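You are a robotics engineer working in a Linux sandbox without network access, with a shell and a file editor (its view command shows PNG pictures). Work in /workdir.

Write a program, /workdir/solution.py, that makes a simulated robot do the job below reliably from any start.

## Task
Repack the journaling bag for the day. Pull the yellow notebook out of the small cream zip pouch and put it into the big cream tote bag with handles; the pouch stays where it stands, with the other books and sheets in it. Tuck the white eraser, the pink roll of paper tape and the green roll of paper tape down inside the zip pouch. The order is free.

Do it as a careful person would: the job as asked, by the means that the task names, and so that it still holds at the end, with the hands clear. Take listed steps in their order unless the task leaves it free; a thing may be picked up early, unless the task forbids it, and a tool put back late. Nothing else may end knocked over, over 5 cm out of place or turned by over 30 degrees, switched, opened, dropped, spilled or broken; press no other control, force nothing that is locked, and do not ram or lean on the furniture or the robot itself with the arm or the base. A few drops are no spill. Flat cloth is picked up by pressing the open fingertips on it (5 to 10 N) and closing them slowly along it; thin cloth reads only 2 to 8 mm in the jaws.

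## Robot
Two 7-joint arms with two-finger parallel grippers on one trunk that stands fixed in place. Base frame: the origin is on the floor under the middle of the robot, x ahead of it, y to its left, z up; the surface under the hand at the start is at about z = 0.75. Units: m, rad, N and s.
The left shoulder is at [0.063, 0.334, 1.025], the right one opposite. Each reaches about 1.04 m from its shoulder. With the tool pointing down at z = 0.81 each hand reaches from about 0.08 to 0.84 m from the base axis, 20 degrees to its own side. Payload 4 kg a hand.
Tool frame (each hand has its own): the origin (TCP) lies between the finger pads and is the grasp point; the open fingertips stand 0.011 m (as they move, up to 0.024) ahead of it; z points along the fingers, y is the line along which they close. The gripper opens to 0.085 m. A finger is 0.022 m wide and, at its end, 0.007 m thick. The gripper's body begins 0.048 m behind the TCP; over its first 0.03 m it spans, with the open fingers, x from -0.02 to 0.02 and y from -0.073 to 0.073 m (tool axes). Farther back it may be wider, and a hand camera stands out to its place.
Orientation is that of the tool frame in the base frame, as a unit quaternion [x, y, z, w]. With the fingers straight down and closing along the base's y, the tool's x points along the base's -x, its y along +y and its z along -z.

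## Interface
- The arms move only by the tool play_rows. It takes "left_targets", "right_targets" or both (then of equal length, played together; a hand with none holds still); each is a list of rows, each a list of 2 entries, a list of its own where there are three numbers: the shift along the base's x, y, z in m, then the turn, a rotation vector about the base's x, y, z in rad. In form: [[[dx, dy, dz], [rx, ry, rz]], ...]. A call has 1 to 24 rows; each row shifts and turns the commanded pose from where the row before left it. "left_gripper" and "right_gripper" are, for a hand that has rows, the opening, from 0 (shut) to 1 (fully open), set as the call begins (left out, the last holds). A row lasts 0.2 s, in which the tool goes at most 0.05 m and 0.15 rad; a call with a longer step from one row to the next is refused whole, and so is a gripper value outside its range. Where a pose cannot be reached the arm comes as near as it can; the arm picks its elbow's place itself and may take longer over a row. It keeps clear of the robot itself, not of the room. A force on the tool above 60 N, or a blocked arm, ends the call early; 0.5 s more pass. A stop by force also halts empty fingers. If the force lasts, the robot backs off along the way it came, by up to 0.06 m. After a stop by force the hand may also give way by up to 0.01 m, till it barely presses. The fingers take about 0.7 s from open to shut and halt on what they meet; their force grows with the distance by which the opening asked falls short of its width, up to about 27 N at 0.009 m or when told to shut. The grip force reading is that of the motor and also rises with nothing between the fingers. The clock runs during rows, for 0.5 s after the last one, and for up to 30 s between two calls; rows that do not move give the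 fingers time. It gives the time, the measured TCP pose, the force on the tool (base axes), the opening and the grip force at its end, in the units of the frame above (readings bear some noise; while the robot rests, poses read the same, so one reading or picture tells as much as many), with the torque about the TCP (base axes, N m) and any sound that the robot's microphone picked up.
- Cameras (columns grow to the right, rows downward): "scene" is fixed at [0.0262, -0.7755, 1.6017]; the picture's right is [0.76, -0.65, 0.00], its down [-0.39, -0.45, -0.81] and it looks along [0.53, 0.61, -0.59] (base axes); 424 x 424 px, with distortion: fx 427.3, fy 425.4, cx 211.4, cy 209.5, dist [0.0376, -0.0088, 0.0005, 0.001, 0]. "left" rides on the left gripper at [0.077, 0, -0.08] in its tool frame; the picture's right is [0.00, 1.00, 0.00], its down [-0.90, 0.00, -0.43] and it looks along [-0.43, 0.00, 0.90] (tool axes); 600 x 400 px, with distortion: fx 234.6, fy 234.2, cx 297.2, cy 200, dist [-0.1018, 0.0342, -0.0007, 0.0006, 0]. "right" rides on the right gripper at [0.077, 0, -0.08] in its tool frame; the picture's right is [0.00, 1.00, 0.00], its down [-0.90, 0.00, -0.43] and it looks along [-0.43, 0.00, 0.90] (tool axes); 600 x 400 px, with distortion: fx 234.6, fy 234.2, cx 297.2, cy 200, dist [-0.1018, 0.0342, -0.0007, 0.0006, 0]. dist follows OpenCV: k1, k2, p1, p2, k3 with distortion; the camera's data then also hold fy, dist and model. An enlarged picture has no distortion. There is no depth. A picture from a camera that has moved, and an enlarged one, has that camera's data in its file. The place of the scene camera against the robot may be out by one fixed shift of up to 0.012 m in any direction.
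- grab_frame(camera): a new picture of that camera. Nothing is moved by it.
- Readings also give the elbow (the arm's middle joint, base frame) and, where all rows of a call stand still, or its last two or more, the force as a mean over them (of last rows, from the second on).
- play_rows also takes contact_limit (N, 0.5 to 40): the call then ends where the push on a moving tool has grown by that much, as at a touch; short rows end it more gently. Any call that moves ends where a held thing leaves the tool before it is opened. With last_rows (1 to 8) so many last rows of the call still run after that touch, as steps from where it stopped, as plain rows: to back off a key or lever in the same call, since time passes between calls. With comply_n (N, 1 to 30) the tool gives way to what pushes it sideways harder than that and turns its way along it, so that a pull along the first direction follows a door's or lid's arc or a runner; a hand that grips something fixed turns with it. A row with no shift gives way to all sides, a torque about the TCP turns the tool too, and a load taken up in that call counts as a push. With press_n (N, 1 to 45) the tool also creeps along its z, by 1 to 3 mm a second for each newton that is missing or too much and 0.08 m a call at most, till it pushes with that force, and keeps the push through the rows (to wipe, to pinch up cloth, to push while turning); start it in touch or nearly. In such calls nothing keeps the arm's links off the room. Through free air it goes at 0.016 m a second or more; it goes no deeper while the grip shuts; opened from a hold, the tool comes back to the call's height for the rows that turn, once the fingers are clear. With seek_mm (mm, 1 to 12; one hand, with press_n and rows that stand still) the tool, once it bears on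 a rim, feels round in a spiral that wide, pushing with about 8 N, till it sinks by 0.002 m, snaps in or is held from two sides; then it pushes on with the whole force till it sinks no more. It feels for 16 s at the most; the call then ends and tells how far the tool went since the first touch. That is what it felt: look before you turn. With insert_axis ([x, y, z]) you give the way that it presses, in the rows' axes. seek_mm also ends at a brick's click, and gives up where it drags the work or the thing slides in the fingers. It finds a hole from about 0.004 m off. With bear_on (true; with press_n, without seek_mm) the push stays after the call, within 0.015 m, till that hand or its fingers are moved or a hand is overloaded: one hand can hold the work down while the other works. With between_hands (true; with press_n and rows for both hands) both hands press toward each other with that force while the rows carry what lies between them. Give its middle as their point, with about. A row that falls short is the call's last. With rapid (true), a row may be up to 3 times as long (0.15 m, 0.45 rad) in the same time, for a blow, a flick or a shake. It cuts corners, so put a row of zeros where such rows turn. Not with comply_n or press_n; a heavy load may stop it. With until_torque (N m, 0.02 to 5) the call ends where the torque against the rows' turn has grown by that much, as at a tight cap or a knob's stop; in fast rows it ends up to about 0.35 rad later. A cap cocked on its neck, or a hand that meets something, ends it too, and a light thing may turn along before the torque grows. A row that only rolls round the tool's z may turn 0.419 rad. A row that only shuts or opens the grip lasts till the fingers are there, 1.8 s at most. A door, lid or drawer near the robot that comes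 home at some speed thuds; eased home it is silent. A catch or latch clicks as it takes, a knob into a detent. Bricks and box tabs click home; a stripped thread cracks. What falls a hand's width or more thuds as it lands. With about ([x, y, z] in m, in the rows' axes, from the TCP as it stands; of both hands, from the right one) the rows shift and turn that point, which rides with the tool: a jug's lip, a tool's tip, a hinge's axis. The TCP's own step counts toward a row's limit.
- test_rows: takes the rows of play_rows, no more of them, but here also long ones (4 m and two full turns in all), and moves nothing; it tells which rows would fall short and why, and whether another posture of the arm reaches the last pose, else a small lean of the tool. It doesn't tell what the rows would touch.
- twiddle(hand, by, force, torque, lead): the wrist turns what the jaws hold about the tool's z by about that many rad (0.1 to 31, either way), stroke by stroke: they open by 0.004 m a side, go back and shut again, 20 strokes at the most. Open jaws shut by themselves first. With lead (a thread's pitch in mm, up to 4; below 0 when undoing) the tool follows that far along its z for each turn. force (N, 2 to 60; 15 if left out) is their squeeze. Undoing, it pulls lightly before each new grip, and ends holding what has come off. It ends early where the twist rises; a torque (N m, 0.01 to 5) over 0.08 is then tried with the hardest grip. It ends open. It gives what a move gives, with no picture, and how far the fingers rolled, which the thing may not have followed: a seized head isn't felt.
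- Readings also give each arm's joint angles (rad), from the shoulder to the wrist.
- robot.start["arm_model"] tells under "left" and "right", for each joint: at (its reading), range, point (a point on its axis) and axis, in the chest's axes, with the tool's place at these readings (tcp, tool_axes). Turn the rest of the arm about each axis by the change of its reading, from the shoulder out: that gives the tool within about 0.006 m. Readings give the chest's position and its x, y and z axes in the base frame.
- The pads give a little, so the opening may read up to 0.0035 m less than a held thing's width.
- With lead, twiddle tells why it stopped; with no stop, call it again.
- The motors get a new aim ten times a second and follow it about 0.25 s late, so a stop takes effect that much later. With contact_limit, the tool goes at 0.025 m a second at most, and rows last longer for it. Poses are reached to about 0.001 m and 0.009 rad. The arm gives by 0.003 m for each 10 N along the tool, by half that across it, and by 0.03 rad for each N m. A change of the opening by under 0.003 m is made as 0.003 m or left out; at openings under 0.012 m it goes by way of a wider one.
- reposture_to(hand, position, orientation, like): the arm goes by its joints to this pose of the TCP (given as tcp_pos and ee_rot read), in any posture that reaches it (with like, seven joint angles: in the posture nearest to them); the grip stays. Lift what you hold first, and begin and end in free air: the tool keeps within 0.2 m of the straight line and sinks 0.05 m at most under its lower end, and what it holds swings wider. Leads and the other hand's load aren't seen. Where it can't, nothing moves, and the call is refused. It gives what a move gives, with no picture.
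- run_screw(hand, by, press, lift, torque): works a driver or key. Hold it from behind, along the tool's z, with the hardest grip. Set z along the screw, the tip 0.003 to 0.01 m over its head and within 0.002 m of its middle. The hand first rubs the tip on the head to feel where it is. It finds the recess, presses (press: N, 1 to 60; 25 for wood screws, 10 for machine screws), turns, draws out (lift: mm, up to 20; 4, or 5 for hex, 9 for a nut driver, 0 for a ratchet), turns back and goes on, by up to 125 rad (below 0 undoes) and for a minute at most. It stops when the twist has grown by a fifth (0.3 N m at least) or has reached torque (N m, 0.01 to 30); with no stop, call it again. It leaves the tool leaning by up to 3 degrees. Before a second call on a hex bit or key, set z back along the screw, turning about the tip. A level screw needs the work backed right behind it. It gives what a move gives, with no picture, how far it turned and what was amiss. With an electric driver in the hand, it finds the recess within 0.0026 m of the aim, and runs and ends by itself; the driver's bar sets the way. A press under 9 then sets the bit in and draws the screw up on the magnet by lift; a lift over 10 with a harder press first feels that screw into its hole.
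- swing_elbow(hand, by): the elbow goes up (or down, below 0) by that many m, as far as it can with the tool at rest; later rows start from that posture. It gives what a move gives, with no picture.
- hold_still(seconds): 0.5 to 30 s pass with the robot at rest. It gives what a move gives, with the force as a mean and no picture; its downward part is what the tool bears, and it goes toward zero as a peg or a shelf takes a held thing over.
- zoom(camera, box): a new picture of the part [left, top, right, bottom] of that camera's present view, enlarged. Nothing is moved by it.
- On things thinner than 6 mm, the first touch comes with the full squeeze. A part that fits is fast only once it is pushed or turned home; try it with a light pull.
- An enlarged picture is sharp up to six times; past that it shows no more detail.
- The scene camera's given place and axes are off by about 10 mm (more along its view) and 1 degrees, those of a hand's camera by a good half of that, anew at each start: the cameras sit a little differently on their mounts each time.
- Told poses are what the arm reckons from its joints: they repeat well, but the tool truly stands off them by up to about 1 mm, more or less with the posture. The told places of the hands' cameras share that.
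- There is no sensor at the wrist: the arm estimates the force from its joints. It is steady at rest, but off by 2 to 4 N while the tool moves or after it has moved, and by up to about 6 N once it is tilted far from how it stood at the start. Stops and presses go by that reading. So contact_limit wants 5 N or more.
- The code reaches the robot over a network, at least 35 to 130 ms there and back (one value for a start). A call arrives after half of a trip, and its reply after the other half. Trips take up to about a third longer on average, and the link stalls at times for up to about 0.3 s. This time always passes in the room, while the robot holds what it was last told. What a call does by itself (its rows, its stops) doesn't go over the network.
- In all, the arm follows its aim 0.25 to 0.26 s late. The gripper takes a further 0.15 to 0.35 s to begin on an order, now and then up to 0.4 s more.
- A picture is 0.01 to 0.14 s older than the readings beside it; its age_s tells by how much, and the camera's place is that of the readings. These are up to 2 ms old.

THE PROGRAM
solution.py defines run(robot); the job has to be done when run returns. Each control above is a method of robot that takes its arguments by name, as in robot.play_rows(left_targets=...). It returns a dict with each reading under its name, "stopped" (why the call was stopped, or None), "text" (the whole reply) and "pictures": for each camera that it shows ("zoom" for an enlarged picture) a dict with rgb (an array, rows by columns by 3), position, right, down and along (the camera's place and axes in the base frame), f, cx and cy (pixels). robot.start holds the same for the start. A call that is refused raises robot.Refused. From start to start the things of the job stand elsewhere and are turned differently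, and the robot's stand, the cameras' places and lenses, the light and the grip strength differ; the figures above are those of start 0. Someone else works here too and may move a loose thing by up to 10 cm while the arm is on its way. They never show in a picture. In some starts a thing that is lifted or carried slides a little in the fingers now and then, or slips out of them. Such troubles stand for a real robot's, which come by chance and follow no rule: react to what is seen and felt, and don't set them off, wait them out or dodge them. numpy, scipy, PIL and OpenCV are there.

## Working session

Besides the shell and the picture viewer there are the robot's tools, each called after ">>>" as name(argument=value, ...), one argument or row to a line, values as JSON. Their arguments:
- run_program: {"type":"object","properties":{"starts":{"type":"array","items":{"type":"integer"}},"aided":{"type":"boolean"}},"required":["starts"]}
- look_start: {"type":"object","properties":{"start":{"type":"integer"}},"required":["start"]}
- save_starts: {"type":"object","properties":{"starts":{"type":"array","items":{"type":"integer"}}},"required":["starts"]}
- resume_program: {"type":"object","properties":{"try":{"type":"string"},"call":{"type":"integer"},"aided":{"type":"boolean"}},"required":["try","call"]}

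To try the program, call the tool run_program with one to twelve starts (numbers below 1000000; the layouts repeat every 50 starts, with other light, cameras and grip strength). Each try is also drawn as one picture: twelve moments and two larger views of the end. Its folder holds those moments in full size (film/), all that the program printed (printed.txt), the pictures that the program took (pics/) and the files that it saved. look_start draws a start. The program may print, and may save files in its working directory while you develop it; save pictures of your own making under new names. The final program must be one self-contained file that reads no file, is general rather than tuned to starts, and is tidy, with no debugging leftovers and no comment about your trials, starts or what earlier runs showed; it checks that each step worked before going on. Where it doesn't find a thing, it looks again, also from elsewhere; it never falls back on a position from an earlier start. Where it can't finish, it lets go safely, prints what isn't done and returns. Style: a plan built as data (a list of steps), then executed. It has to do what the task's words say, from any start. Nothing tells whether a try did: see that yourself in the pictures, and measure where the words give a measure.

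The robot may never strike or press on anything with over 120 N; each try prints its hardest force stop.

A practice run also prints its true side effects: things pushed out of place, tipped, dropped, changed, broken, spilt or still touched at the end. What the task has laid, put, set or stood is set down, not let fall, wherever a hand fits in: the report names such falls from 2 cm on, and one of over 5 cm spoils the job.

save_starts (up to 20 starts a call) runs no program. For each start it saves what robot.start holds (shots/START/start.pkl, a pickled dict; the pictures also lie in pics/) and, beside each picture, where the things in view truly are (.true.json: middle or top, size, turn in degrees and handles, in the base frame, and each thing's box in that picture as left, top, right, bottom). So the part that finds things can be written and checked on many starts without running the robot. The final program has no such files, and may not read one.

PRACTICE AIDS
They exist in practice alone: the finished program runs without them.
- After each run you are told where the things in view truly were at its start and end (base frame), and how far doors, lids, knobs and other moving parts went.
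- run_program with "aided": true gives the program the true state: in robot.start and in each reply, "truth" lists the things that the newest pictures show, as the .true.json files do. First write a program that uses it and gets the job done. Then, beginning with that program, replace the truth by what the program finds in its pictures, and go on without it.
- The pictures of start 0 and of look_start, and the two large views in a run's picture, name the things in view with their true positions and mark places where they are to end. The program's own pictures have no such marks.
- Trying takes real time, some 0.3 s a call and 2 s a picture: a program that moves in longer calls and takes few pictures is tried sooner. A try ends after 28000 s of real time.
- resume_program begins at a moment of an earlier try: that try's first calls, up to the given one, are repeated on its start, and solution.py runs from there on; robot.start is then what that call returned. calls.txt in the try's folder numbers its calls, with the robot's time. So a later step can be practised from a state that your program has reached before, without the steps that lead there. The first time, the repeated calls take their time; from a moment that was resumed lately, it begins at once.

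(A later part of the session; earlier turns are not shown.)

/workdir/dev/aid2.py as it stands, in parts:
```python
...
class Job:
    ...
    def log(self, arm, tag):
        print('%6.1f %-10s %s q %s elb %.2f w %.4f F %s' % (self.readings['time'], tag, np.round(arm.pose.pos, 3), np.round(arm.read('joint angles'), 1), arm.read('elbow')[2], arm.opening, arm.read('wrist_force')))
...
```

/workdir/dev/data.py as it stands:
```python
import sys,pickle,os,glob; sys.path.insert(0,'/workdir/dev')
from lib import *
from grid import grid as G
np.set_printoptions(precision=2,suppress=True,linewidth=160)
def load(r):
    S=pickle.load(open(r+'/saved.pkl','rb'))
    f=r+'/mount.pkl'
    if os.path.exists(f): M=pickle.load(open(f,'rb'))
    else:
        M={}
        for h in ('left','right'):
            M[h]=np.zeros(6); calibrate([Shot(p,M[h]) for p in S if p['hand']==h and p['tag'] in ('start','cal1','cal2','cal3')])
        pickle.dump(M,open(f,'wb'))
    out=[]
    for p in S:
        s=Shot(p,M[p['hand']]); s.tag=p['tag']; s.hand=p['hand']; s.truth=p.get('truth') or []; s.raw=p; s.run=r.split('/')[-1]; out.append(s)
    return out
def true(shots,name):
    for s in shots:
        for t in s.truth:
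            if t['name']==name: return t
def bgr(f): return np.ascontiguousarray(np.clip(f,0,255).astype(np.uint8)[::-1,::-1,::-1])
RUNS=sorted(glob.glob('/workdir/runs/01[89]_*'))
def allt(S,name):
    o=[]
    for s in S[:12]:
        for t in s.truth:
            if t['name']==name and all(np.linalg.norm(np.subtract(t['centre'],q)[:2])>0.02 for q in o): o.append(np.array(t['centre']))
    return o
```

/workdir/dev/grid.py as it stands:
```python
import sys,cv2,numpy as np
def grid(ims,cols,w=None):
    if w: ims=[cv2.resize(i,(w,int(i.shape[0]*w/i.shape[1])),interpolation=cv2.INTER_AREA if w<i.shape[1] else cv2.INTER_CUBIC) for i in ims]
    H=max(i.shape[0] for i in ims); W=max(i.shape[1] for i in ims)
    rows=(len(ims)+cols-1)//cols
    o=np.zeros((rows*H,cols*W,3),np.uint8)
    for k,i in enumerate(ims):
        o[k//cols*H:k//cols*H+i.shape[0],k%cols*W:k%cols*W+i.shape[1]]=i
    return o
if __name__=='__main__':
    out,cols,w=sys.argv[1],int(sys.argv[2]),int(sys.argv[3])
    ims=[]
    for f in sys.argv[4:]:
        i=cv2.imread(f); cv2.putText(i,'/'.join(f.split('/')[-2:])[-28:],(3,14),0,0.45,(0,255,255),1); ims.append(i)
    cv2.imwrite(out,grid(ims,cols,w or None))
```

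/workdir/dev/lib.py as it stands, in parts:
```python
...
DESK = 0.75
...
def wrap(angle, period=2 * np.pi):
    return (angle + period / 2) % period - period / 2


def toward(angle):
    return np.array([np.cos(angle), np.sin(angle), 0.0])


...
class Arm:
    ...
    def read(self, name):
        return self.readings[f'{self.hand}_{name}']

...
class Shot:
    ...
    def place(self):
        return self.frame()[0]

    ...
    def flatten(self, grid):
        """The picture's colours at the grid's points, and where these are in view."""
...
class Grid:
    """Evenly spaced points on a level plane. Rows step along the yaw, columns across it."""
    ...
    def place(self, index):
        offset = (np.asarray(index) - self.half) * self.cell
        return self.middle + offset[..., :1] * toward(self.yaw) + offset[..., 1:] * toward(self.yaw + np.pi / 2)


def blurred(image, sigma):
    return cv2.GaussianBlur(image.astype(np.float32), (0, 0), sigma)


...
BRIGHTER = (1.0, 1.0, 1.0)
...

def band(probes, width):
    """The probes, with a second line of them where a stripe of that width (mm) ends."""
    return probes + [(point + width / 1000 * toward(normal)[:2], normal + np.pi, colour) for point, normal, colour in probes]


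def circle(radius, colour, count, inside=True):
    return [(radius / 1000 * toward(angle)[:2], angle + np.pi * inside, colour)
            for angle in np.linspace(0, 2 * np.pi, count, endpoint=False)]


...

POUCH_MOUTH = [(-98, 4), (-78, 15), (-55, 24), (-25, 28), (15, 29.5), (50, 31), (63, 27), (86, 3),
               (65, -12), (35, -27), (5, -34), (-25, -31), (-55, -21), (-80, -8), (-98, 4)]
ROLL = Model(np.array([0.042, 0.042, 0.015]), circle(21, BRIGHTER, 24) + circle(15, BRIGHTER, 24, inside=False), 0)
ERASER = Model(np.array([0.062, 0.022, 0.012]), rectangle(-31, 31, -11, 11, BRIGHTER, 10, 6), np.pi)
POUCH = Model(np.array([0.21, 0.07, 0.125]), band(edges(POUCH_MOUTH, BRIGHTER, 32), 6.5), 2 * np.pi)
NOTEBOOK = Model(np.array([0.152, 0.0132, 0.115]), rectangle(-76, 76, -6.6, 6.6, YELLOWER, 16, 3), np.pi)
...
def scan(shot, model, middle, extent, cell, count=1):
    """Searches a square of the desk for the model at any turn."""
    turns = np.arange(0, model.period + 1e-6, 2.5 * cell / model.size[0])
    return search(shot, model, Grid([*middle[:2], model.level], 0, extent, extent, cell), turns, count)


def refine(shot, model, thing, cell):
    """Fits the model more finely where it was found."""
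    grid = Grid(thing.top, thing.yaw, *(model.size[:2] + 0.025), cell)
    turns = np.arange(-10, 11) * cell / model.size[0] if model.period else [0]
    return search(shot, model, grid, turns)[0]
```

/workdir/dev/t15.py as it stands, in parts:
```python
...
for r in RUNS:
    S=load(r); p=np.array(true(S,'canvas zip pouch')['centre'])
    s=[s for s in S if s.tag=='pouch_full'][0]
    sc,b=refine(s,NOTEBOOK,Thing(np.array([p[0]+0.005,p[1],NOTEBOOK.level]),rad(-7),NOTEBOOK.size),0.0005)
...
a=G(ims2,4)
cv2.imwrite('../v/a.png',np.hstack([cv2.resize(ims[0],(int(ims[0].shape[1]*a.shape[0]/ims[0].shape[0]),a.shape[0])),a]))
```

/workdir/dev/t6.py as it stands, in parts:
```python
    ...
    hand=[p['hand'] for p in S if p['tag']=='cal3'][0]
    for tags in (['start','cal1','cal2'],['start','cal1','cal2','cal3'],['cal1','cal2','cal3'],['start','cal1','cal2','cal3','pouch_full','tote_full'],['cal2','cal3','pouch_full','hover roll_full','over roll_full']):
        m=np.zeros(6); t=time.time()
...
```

View /workdir/v/a.png

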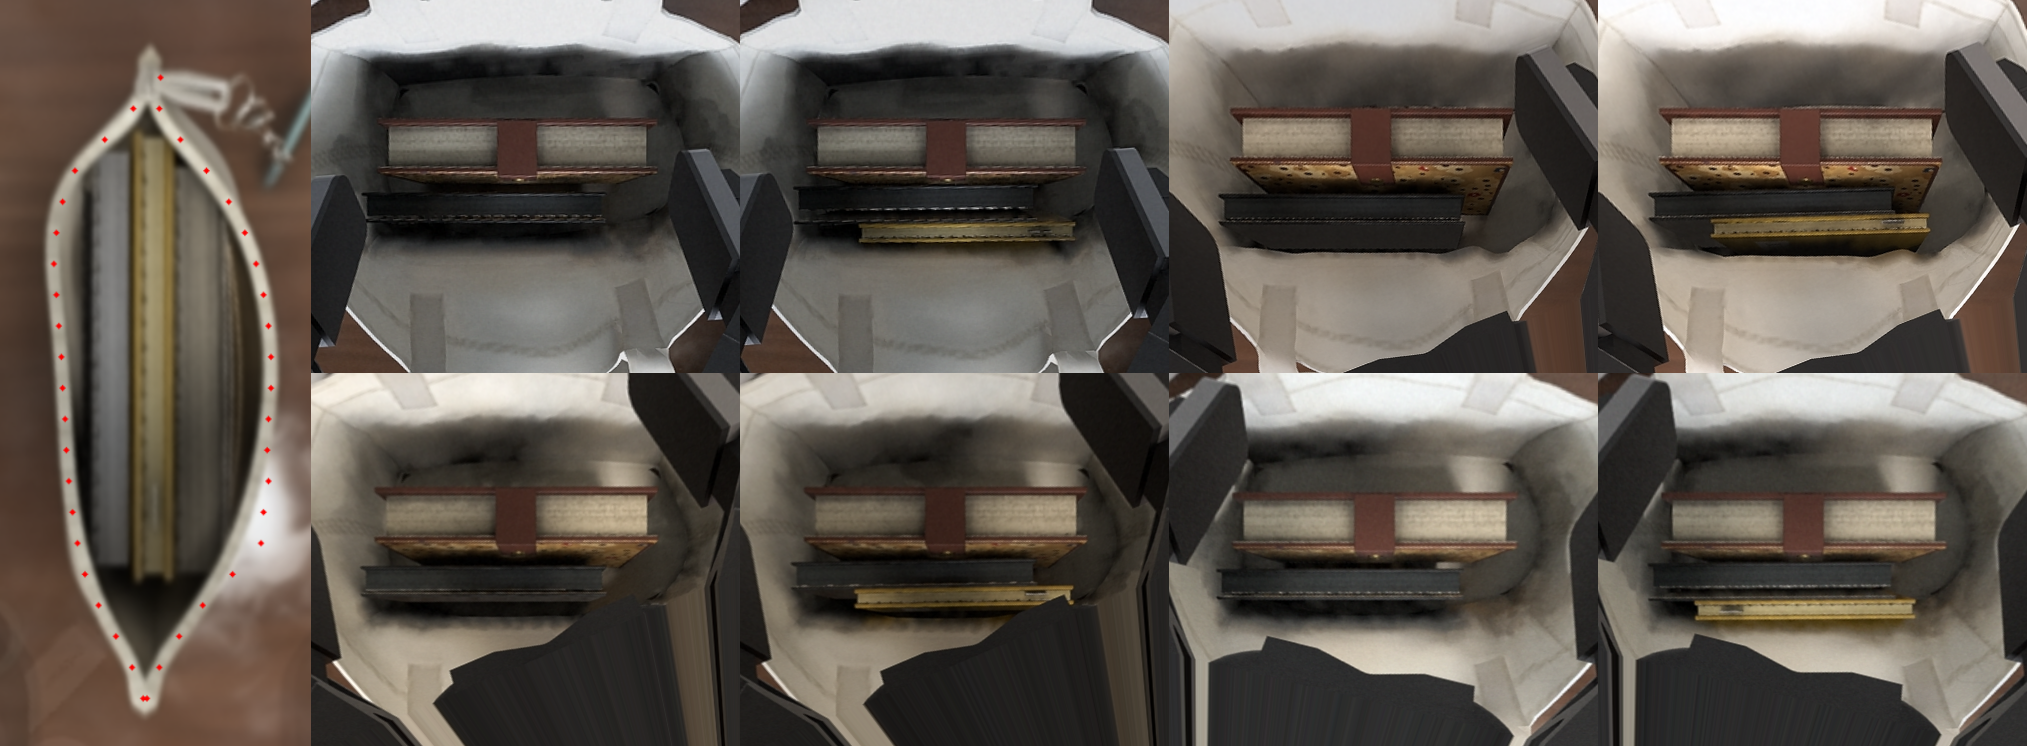

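```bash
cd /workdir/dev; python - <<'E'
s=open('find.py').read()
a=s.index('def band('); b=s.index('def circle(')
s=s[:a]+'''def stripe(corners, colour, count, width):
    """Probes along both sides of a stripe of that colour and width (mm)."""
    return [(point - width / 2000 * toward(inward)[:2], inward, colour)
            for point, normal, _ in edges(corners, colour, count) for inward in (normal, normal + np.pi)]


'''+s[b:]
a=s.index('POUCH_MOUTH ='); b=s.index('ROLL = ')
s=s[:a]+'''POUCH_RIM = [(-95, 7.5), (-75, 18.5), (-60, 24), (-40, 27.5), (-5, 30), (35, 33), (55, 30), (65, 26), (87, 3),
             (55, -23.5), (35, -32.5), (15, -36.5), (-5, -37), (-25, -35), (-45, -29.5), (-65, -20.5), (-95, -1)]
'''+s[b:]
s=s.replace("band(edges(POUCH_MOUTH, BRIGHTER, 32), 6.5)","stripe(POUCH_RIM, BRIGHTER, 32, 5.5)")
open('find.py','w').write(s)
E
cat head.py arm.py cam.py find.py > lib.py
cat > t16.py <<'E'
from data import *
ims=[]; cols=[]
for r in RUNS:
    S=load(r); p=np.array(true(S,'canvas zip pouch')['centre']); l=r[-8:]
    for s in S:
        if s.tag in ('pouch_full','slot_full','slot'):
            sc,th=scan(s,POUCH,p,0.4,0.0025)[0]
            sc2,th=refine(s,POUCH,th,0.001)
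            l+=' | %.2f %.2f %s %.1f'%(sc,sc2,((th.top-p)*1e3)[:2].round(1),np.degrees(wrap(th.yaw)))
            if len(l)>130: break
    print(l)
    V=[s for s in S if s.tag in ('start','cal1','cal2','cal3')]
    for s in V+[s for s in S if s.tag in ('hover roll','hover roll_full')]:
        for sc,th in scan(s,ROLL,s.place+[0.2*(s.tag=='cal3'),0,0],1.1,0.002,4):
            if sc>0.55:
                g=Grid(th.top,0,0.044,0.044,0.001); f,_=s.flatten(g); d=np.linalg.norm(g.points-th.top,axis=-1)
                c=np.median(f[abs(d-0.018)<0.0015],0); cols.append((*c,sc,th.top[0]))
    g=Grid([0.65,0.1,DESK+0.01],0,1.0,1.8,0.005); odd=[]
    for s in V:
        f,seen=s.flatten(g); lv=np.log(f+8)
        feat=np.stack([lv[...,0]-lv[...,1],lv[...,1]-lv[...,2],lv.mean(-1)],-1)
        d=abs(feat-np.median(feat[seen],0))/[0.13,0.15,0.6]
        odd.append(np.where(seen,d.max(-1),9))
    m=np.min(odd,0)
    ims.append(bgr(np.repeat(((m>1)*255-(m==9)*128)[...,None],3,-1)))
cols=np.array(cols); c=np.log(cols[:,:3]+8)
i=np.zeros((402,361,3),np.uint8)+60
for k,q in zip(c,cols): cv2.circle(i,(int(180+(k[0]-k[1])*300),int(200-(k[1]-k[2])*300)),2,tuple(float(x) for x in q[2::-1]),-1)
cv2.line(i,(180,0),(180,400),(0,0,0)); cv2.line(i,(0,200),(400,200),(0,0,0))
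a=G(ims,4); cv2.imwrite('../v/a.png',np.hstack([a,cv2.resize(i,None,fx=2,fy=2)]))
E
python t16.py
```

```text
8_start0 | 0.87 0.87 [ 1.  -0.1] -7.6 | 0.82 0.84 [ 0.5 -0.5] -7.4 | 0.81 0.83 [-0.5 -0.3] -7.6 | 0.82 0.79 [ 1.  -0.1] -7.6 | 0.82 0.79 [0. 0.] -7.6
_start11 | 0.79 0.84 [2.5 0. ] -7.6 | 0.80 0.84 [1.5 0.1] -7.6 | 0.79 0.84 [ 2.  -0.2] -7.6 | 0.81 0.83 [1.5 0.1] -7.3 | 0.79 0.83 [ 2.  -0.2] -7.6
_start35 | 0.77 0.82 [2.6 1. ] -7.3 | 0.75 0.77 [ 2.  -0.3] -7.6 | 0.74 0.76 [ 2.  -0.3] -7.6 | 0.80 0.80 [2.1 0.7] -7.3 | 0.80 0.80 [ 2.  -0.2] -7.6
8_start4 | 0.75 0.84 [1.1 0.9] -7.0 | 0.76 0.82 [0. 0.] -7.9 | 0.75 0.82 [0. 0.] -7.9 | 0.75 0.81 [ 1.  -0.1] -7.6 | 0.75 0.82 [0. 0.] -7.9
start101 | 0.79 0.85 [1.  2.4] -7.3
start102 | 0.78 0.85 [ 1.  -0.1] -7.3
start107 | 0.70 0.82 [0.2 2. ] -7.3
start108 | 0.73 0.87 [ 1.2 -0.6] -7.6
start109 | 0.79 0.83 [0. 0.] -7.3
start113 | 0.74 0.82 [2.1 0.7] -7.3
start115 | 0.70 0.76 [1.5 0.2] -6.8
start131 | 0.85 0.87 [0. 0.] -7.6
start133 | 0.75 0.82 [2.5 2.5] -7.3
start134 | 0.83 0.89 [0.1 1. ] -7.3
start143 | 0.82 0.85 [ 1.  -0.1] -7.3
start147 | 0.76 0.83 [2.2 1.7] -7.3
```

View /workdir/v/a.png

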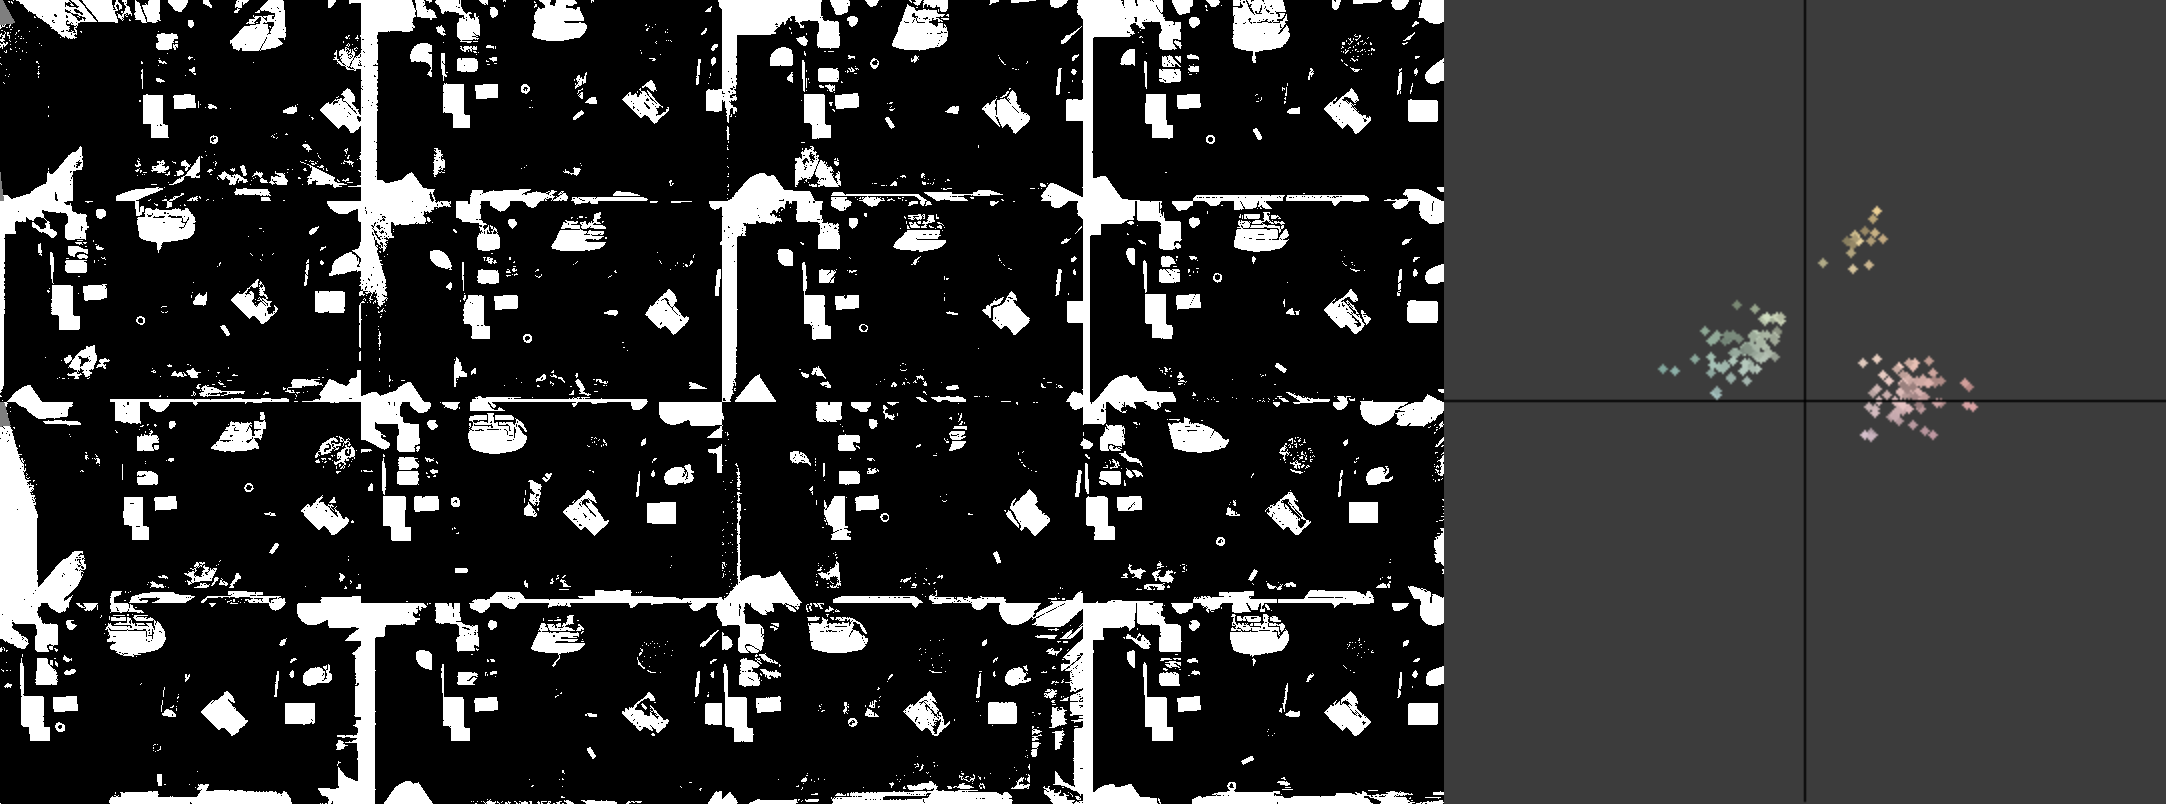

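```bash
cd /workdir/dev; cat > t17.py <<'E'
from data import *
ims=[]
for r in RUNS[4:]:
    S=load(r)
    V=[s for s in S if s.tag in ('start','cal1','cal2','cal3')]
    g=Grid([0.65,0.1,DESK+0.01],0,1.0,1.8,0.004); odd=[]
    for s in V:
        f,seen=s.flatten(g); lv=np.log(f+8)
        tint=lv[...,0]-lv[...,2]
        busy=np.sqrt(blurred((lv-blurred(lv,2.5))**2,2).mean(-1))
        d=np.maximum(abs(tint-np.median(tint[seen]))/0.3, busy/0.09)
        odd.append(np.where(seen,d,9))
    m=np.min(odd,0)
    f=[s for s in V if s.tag=='cal2'][0].flatten(g)[0]; f2=[s for s in V if s.tag=='cal2'][1].flatten(g)[0]
    f=np.where((g.points[...,1]>0)[...,None],f,f2)
    f[m>1]=f[m>1]*0.5+[0,120,120]
    ims.append(bgr(f))
cv2.imwrite('../v/a.png',G(ims,4))
E
python t17.py
```

```text
(no output)
```

View /workdir/v/a.png

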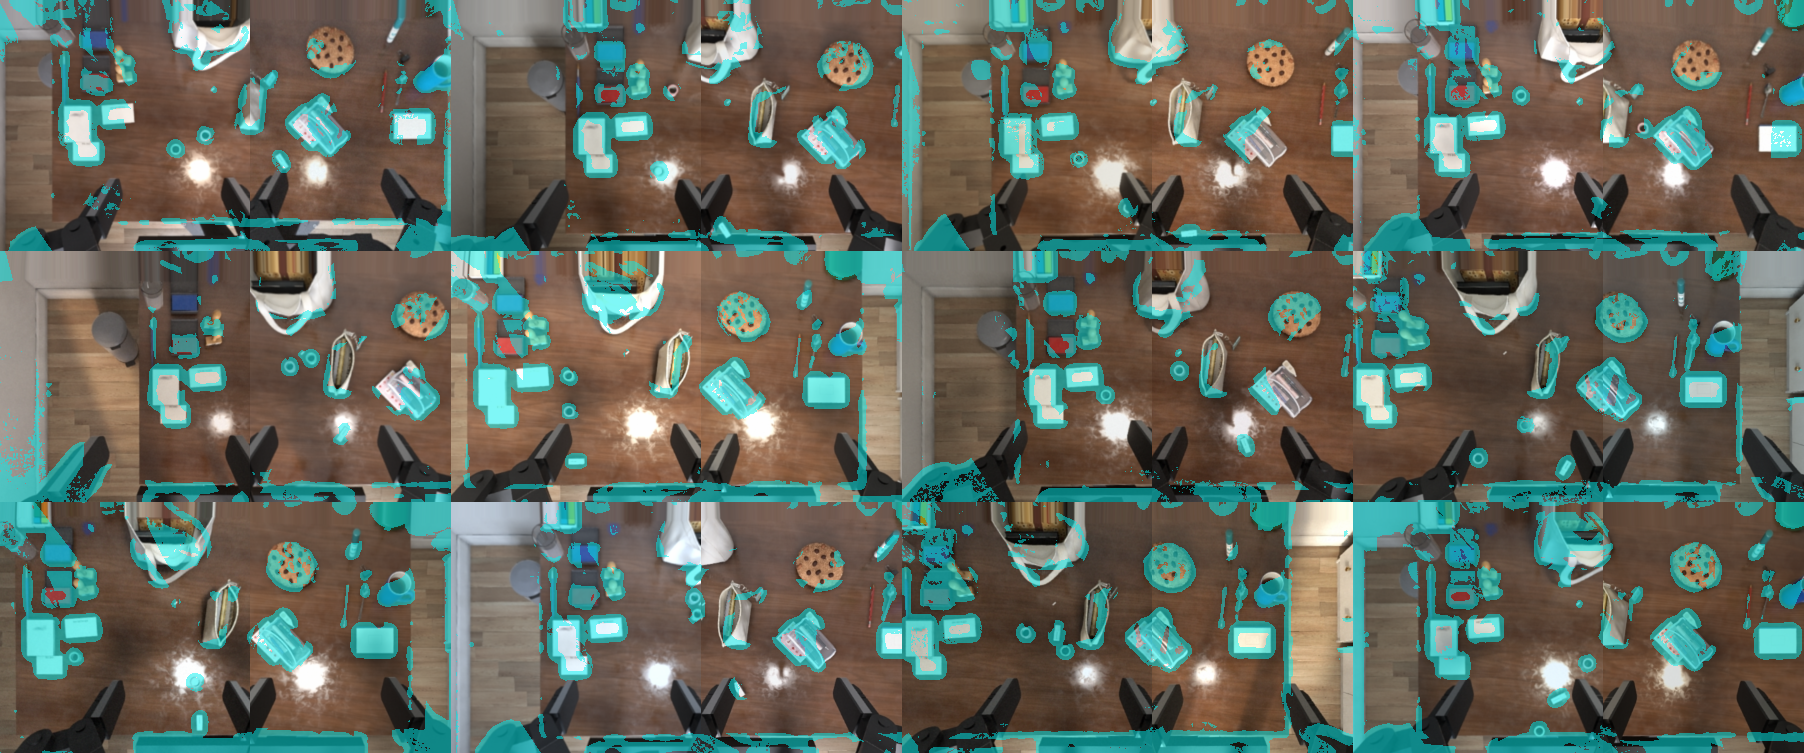

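```bash
cd /workdir/dev; cat lay.py; ls ../shots | wc -l; python lay.py | head -60; sed -n 1,12p ../runs/018_start0/calls.txt; ls ../runs/018_start0
```

```text
import json,pickle,glob,numpy as np,cv2
for s in range(50):
    d=pickle.load(open(f'shots/{s}/start.pkl','rb'))
    T={}
    for c in ['scene','left','right']:
        for t in json.load(open(f'shots/{s}/pics/000_{c}.true.json'))['things']:
            T[(t['name'],tuple(t['centre']))]=t
    o=f"{s:2d} L{d['left_tcp_pos']} R{d['right_tcp_pos']}\n    "
    for (n,c),t in sorted(T.items()):
        o+=f" {n.split()[-1][:5]}{list(c)}" + (f"y{t['yaw']:.0f}" if 'yaw' in t and 'washi' not in n else '')
    print(o)
50
1 5.4 s play_rows
2 8.5 s play_rows
3 8.6 s grab_frame
4 11.7 s play_rows
5 11.8 s grab_frame
6 15.0 s play_rows
7 15.1 s grab_frame
8 18.4 s play_rows
9 18.4 s grab_frame
10 20.4 s play_rows
11 23.6 s play_rows
12 23.6 s grab_frame
calls.txt
film
film.png
mount.pkl
pics
printed.txt
saved.pkl
solution.pyTraceback (most recent call last):
  File "/workdir/dev/lay.py", line 3, in <module>
    d=pickle.load(open(f'shots/{s}/start.pkl','rb'))
                  ~~~~^^^^^^^^^^^^^^^^^^^^^^^^^^^^^
FileNotFoundError: [Errno 2] No such file or directory: 'shots/0/start.pkl'
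```

```bash
cd /workdir/dev; cat > t18.py <<'E'
from data import *
rows=[]
for r in RUNS:
    S=load(r); T=allt(S,'eraser')[0]
    for s in S:
        if s.tag in ('start','cal1','cal2','cal3','above','pouch_full','hover eraser_full','tote_full'):
            for sc,th in scan(s,ERASER,s.place+[0.2*(s.tag=='cal3'),0,0],1.1,0.002,4):
                if sc<0.7: continue
                sc2,th=refine(s,ERASER,th,0.001)
                f,seen=s.flatten(Grid(th.top,th.yaw,0.056,0.016,0.002)); lv=np.log(f+8)
                tint=lv[...,0]-lv[...,2]; t2=lv[...,0]-lv[...,1]
                rows.append((np.linalg.norm((th.top-T)[:2])<0.02,sc,sc2,np.percentile(lv[...,0],5)-np.median(lv[...,0]),np.percentile(t2,97)-np.percentile(t2,3),np.median(tint),np.median(f),s.place[2]-DESK,np.linalg.norm((s.place-th.top)[:2])))
rows=np.array(rows); np.save('er.npy',rows)
print('true'); print(np.percentile(rows[rows[:,0]==1],[0,5,25,50,75,95,100],axis=0))
F=rows[rows[:,0]==0]; print(F[np.argsort(-F[:,2])][:30])
Tt=rows[rows[:,0]==1]; print(Tt[np.argsort(Tt[:,2])][:30])
E
python t18.py
```

```text
true
[[  1.     0.71   0.54  -1.39   0.01  -0.1   94.6    0.2    0.  ]
 [  1.     0.75   0.64  -0.47   0.01  -0.06 164.55   0.34   0.  ]
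 [  1.     0.87   0.77  -0.16   0.02  -0.02 210.53   0.43   0.15]
 [  1.     0.95   0.86  -0.12   0.03   0.01 231.73   0.48   0.23]
 [  1.     0.98   0.93  -0.09   0.03   0.03 243.59   0.54   0.34]
 [  1.     1.     0.98  -0.04   0.05   0.09 254.62   0.56   0.52]
 [  1.     1.     0.99  -0.01   0.13   0.11 254.91   0.57   0.6 ]]
[[  0.     0.77   0.82  -0.6    0.07  -0.03  90.63   0.37   0.18]
 [  0.     0.91   0.82  -0.16   0.04   0.2  180.41   0.55   0.32]
 [  0.     0.88   0.79  -0.14   0.03   0.02 187.85   0.54   0.31]
 [  0.     0.87   0.76  -0.13   0.04   0.11 209.75   0.52   0.12]
 [  0.     0.84   0.76  -0.21   0.04   0.15 138.67   0.53   0.09]
 [  0.     0.87   0.76  -0.1    0.04   0.13 221.33   0.55   0.24]
 [  0.     0.83   0.76  -1.42   0.04   0.02 184.08   0.53   0.4 ]
 [  0.     0.91   0.76  -0.46   0.23  -0.04 226.39   0.56   0.58]
 [  0.     0.86   0.75  -0.06   0.06   0.1  239.58   0.56   0.23]
 [  0.     0.84   0.75  -0.12   0.04   0.12 221.28   0.44   0.26]
 [  0.     0.84   0.75  -0.1    0.04   0.2  172.12   0.55   0.16]
 [  0.     0.86   0.74  -0.05   0.05   0.11 230.69   0.45   0.35]
 [  0.     0.79   0.74  -0.02   0.02   0.07 109.54   0.43   0.24]
 [  0.     0.85   0.74  -0.07   0.07   0.1  235.73   0.54   0.12]
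 [  0.     0.86   0.73  -0.41   0.04   0.07  95.3    0.36   0.45]
 [  0.     0.85   0.72  -0.4    0.02  -0.04  98.11   0.37   0.45]
 [  0.     0.84   0.72  -0.65   0.38   0.07 205.47   0.45   0.52]
 [  0.     0.88   0.72  -0.46   0.25   0.02 167.41   0.55   0.52]
 [  0.     0.81   0.72  -0.17   0.04   0.08 224.12   0.53   0.19]
 [  0.     0.83   0.72  -0.7    0.4   -0.1  194.5    0.44   0.51]
 [  0.     0.88   0.72  -0.51   0.2   -0.01 236.55   0.53   0.55]
 [  0.     0.82   0.71  -0.11   0.05   0.18 172.39   0.45   0.24]
 [  0.     0.82   0.71  -0.11   0.02   0.16 221.53   0.54   0.32]
 [  0.     0.84   0.71  -0.61   0.04   0.17 186.76   0.56   0.39]
 [  0.     0.78   0.71  -0.02   0.02   0.07 107.54   0.43   0.26]
 [  0.     0.82   0.71  -0.04   0.08   0.09 247.56   0.53   0.19]
 [  0.     0.83   0.71  -0.38   0.02   0.01  89.25   0.37   0.44]
 [  0.     0.87   0.7   -0.31   0.2    0.01 181.97   0.55   0.52]
 [  0.     0.74   0.7   -0.09   0.07   0.02  60.96   0.56   0.55]
 [  0.     0.79   0.7   -0.07   0.04  -0.02 126.7    0.37   0.24]]
[[  1.     0.71   0.54  -0.54   0.03   0.04  94.6    0.34   0.23]
 [  1.     0.75   0.58  -0.12   0.03  -0.01 243.48   0.44   0.53]
 [  1.     0.76   0.59  -0.07   0.04   0.02 232.17   0.55   0.41]
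 [  1.     0.82   0.63  -0.11   0.05  -0.04 252.88   0.53   0.29]
 [  1.     0.81   0.63  -0.07   0.04   0.01 252.23   0.56   0.45]
 [  1.     0.82   0.64  -0.07   0.04  -0.06 240.28   0.45   0.49]
 [  1.     0.71   0.65  -0.13   0.04   0.04 235.3    0.48   0.6 ]
 [  1.     0.79   0.66  -1.39   0.13   0.03 237.23   0.34   0.15]
 [  1.     0.84   0.66  -0.09   0.03  -0.1  242.28   0.57   0.49]
 [  1.     0.76   0.67  -0.03   0.01   0.   254.89   0.37   0.42]
 [  1.     0.82   0.67  -0.02   0.01   0.   254.91   0.37   0.32]
 [  1.     0.72   0.68  -0.13   0.02   0.01 226.43   0.37   0.01]
 [  1.     0.72   0.69  -0.14   0.02   0.03 226.14   0.47   0.2 ]
 [  1.     0.86   0.69  -0.45   0.05   0.01 249.48   0.53   0.41]
 [  1.     0.87   0.69  -0.1    0.02  -0.01 227.1    0.52   0.24]
 [  1.     0.85   0.69  -0.11   0.02  -0.06 237.58   0.48   0.37]
 [  1.     0.87   0.71  -0.08   0.03  -0.07 229.34   0.55   0.41]
 [  1.     0.73   0.71  -0.08   0.04   0.06 245.88   0.53   0.05]
 [  1.     0.93   0.71  -0.1    0.02  -0.03 235.25   0.49   0.22]
 [  1.     0.8    0.72  -0.13   0.02   0.04 243.83   0.45   0.35]
 [  1.     0.84   0.73  -0.07   0.03   0.01 251.02   0.55   0.2 ]
 [  1.     0.85   0.74  -1.28   0.05   0.02 157.93   0.34   0.14]
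 [  1.     0.9    0.74  -0.82   0.05  -0.   252.67   0.34   0.26]
 [  1.     0.85   0.77  -0.09   0.02   0.01 197.33   0.45   0.04]
 [  1.     0.89   0.77  -0.77   0.02   0.01 231.74   0.34   0.25]
 [  1.     0.83   0.77  -0.08   0.04   0.07 213.66   0.56   0.17]
 [  1.     0.92   0.79  -0.17   0.05  -0.08 239.35   0.54   0.53]
 [  1.     0.9    0.79  -0.05   0.03  -0.05 234.21   0.56   0.21]
 [  1.     0.95   0.8   -0.14   0.03   0.04 167.69   0.48   0.32]
 [  1.     0.94   0.8   -0.11   0.03   0.01 233.38   0.45   0.26]]
```

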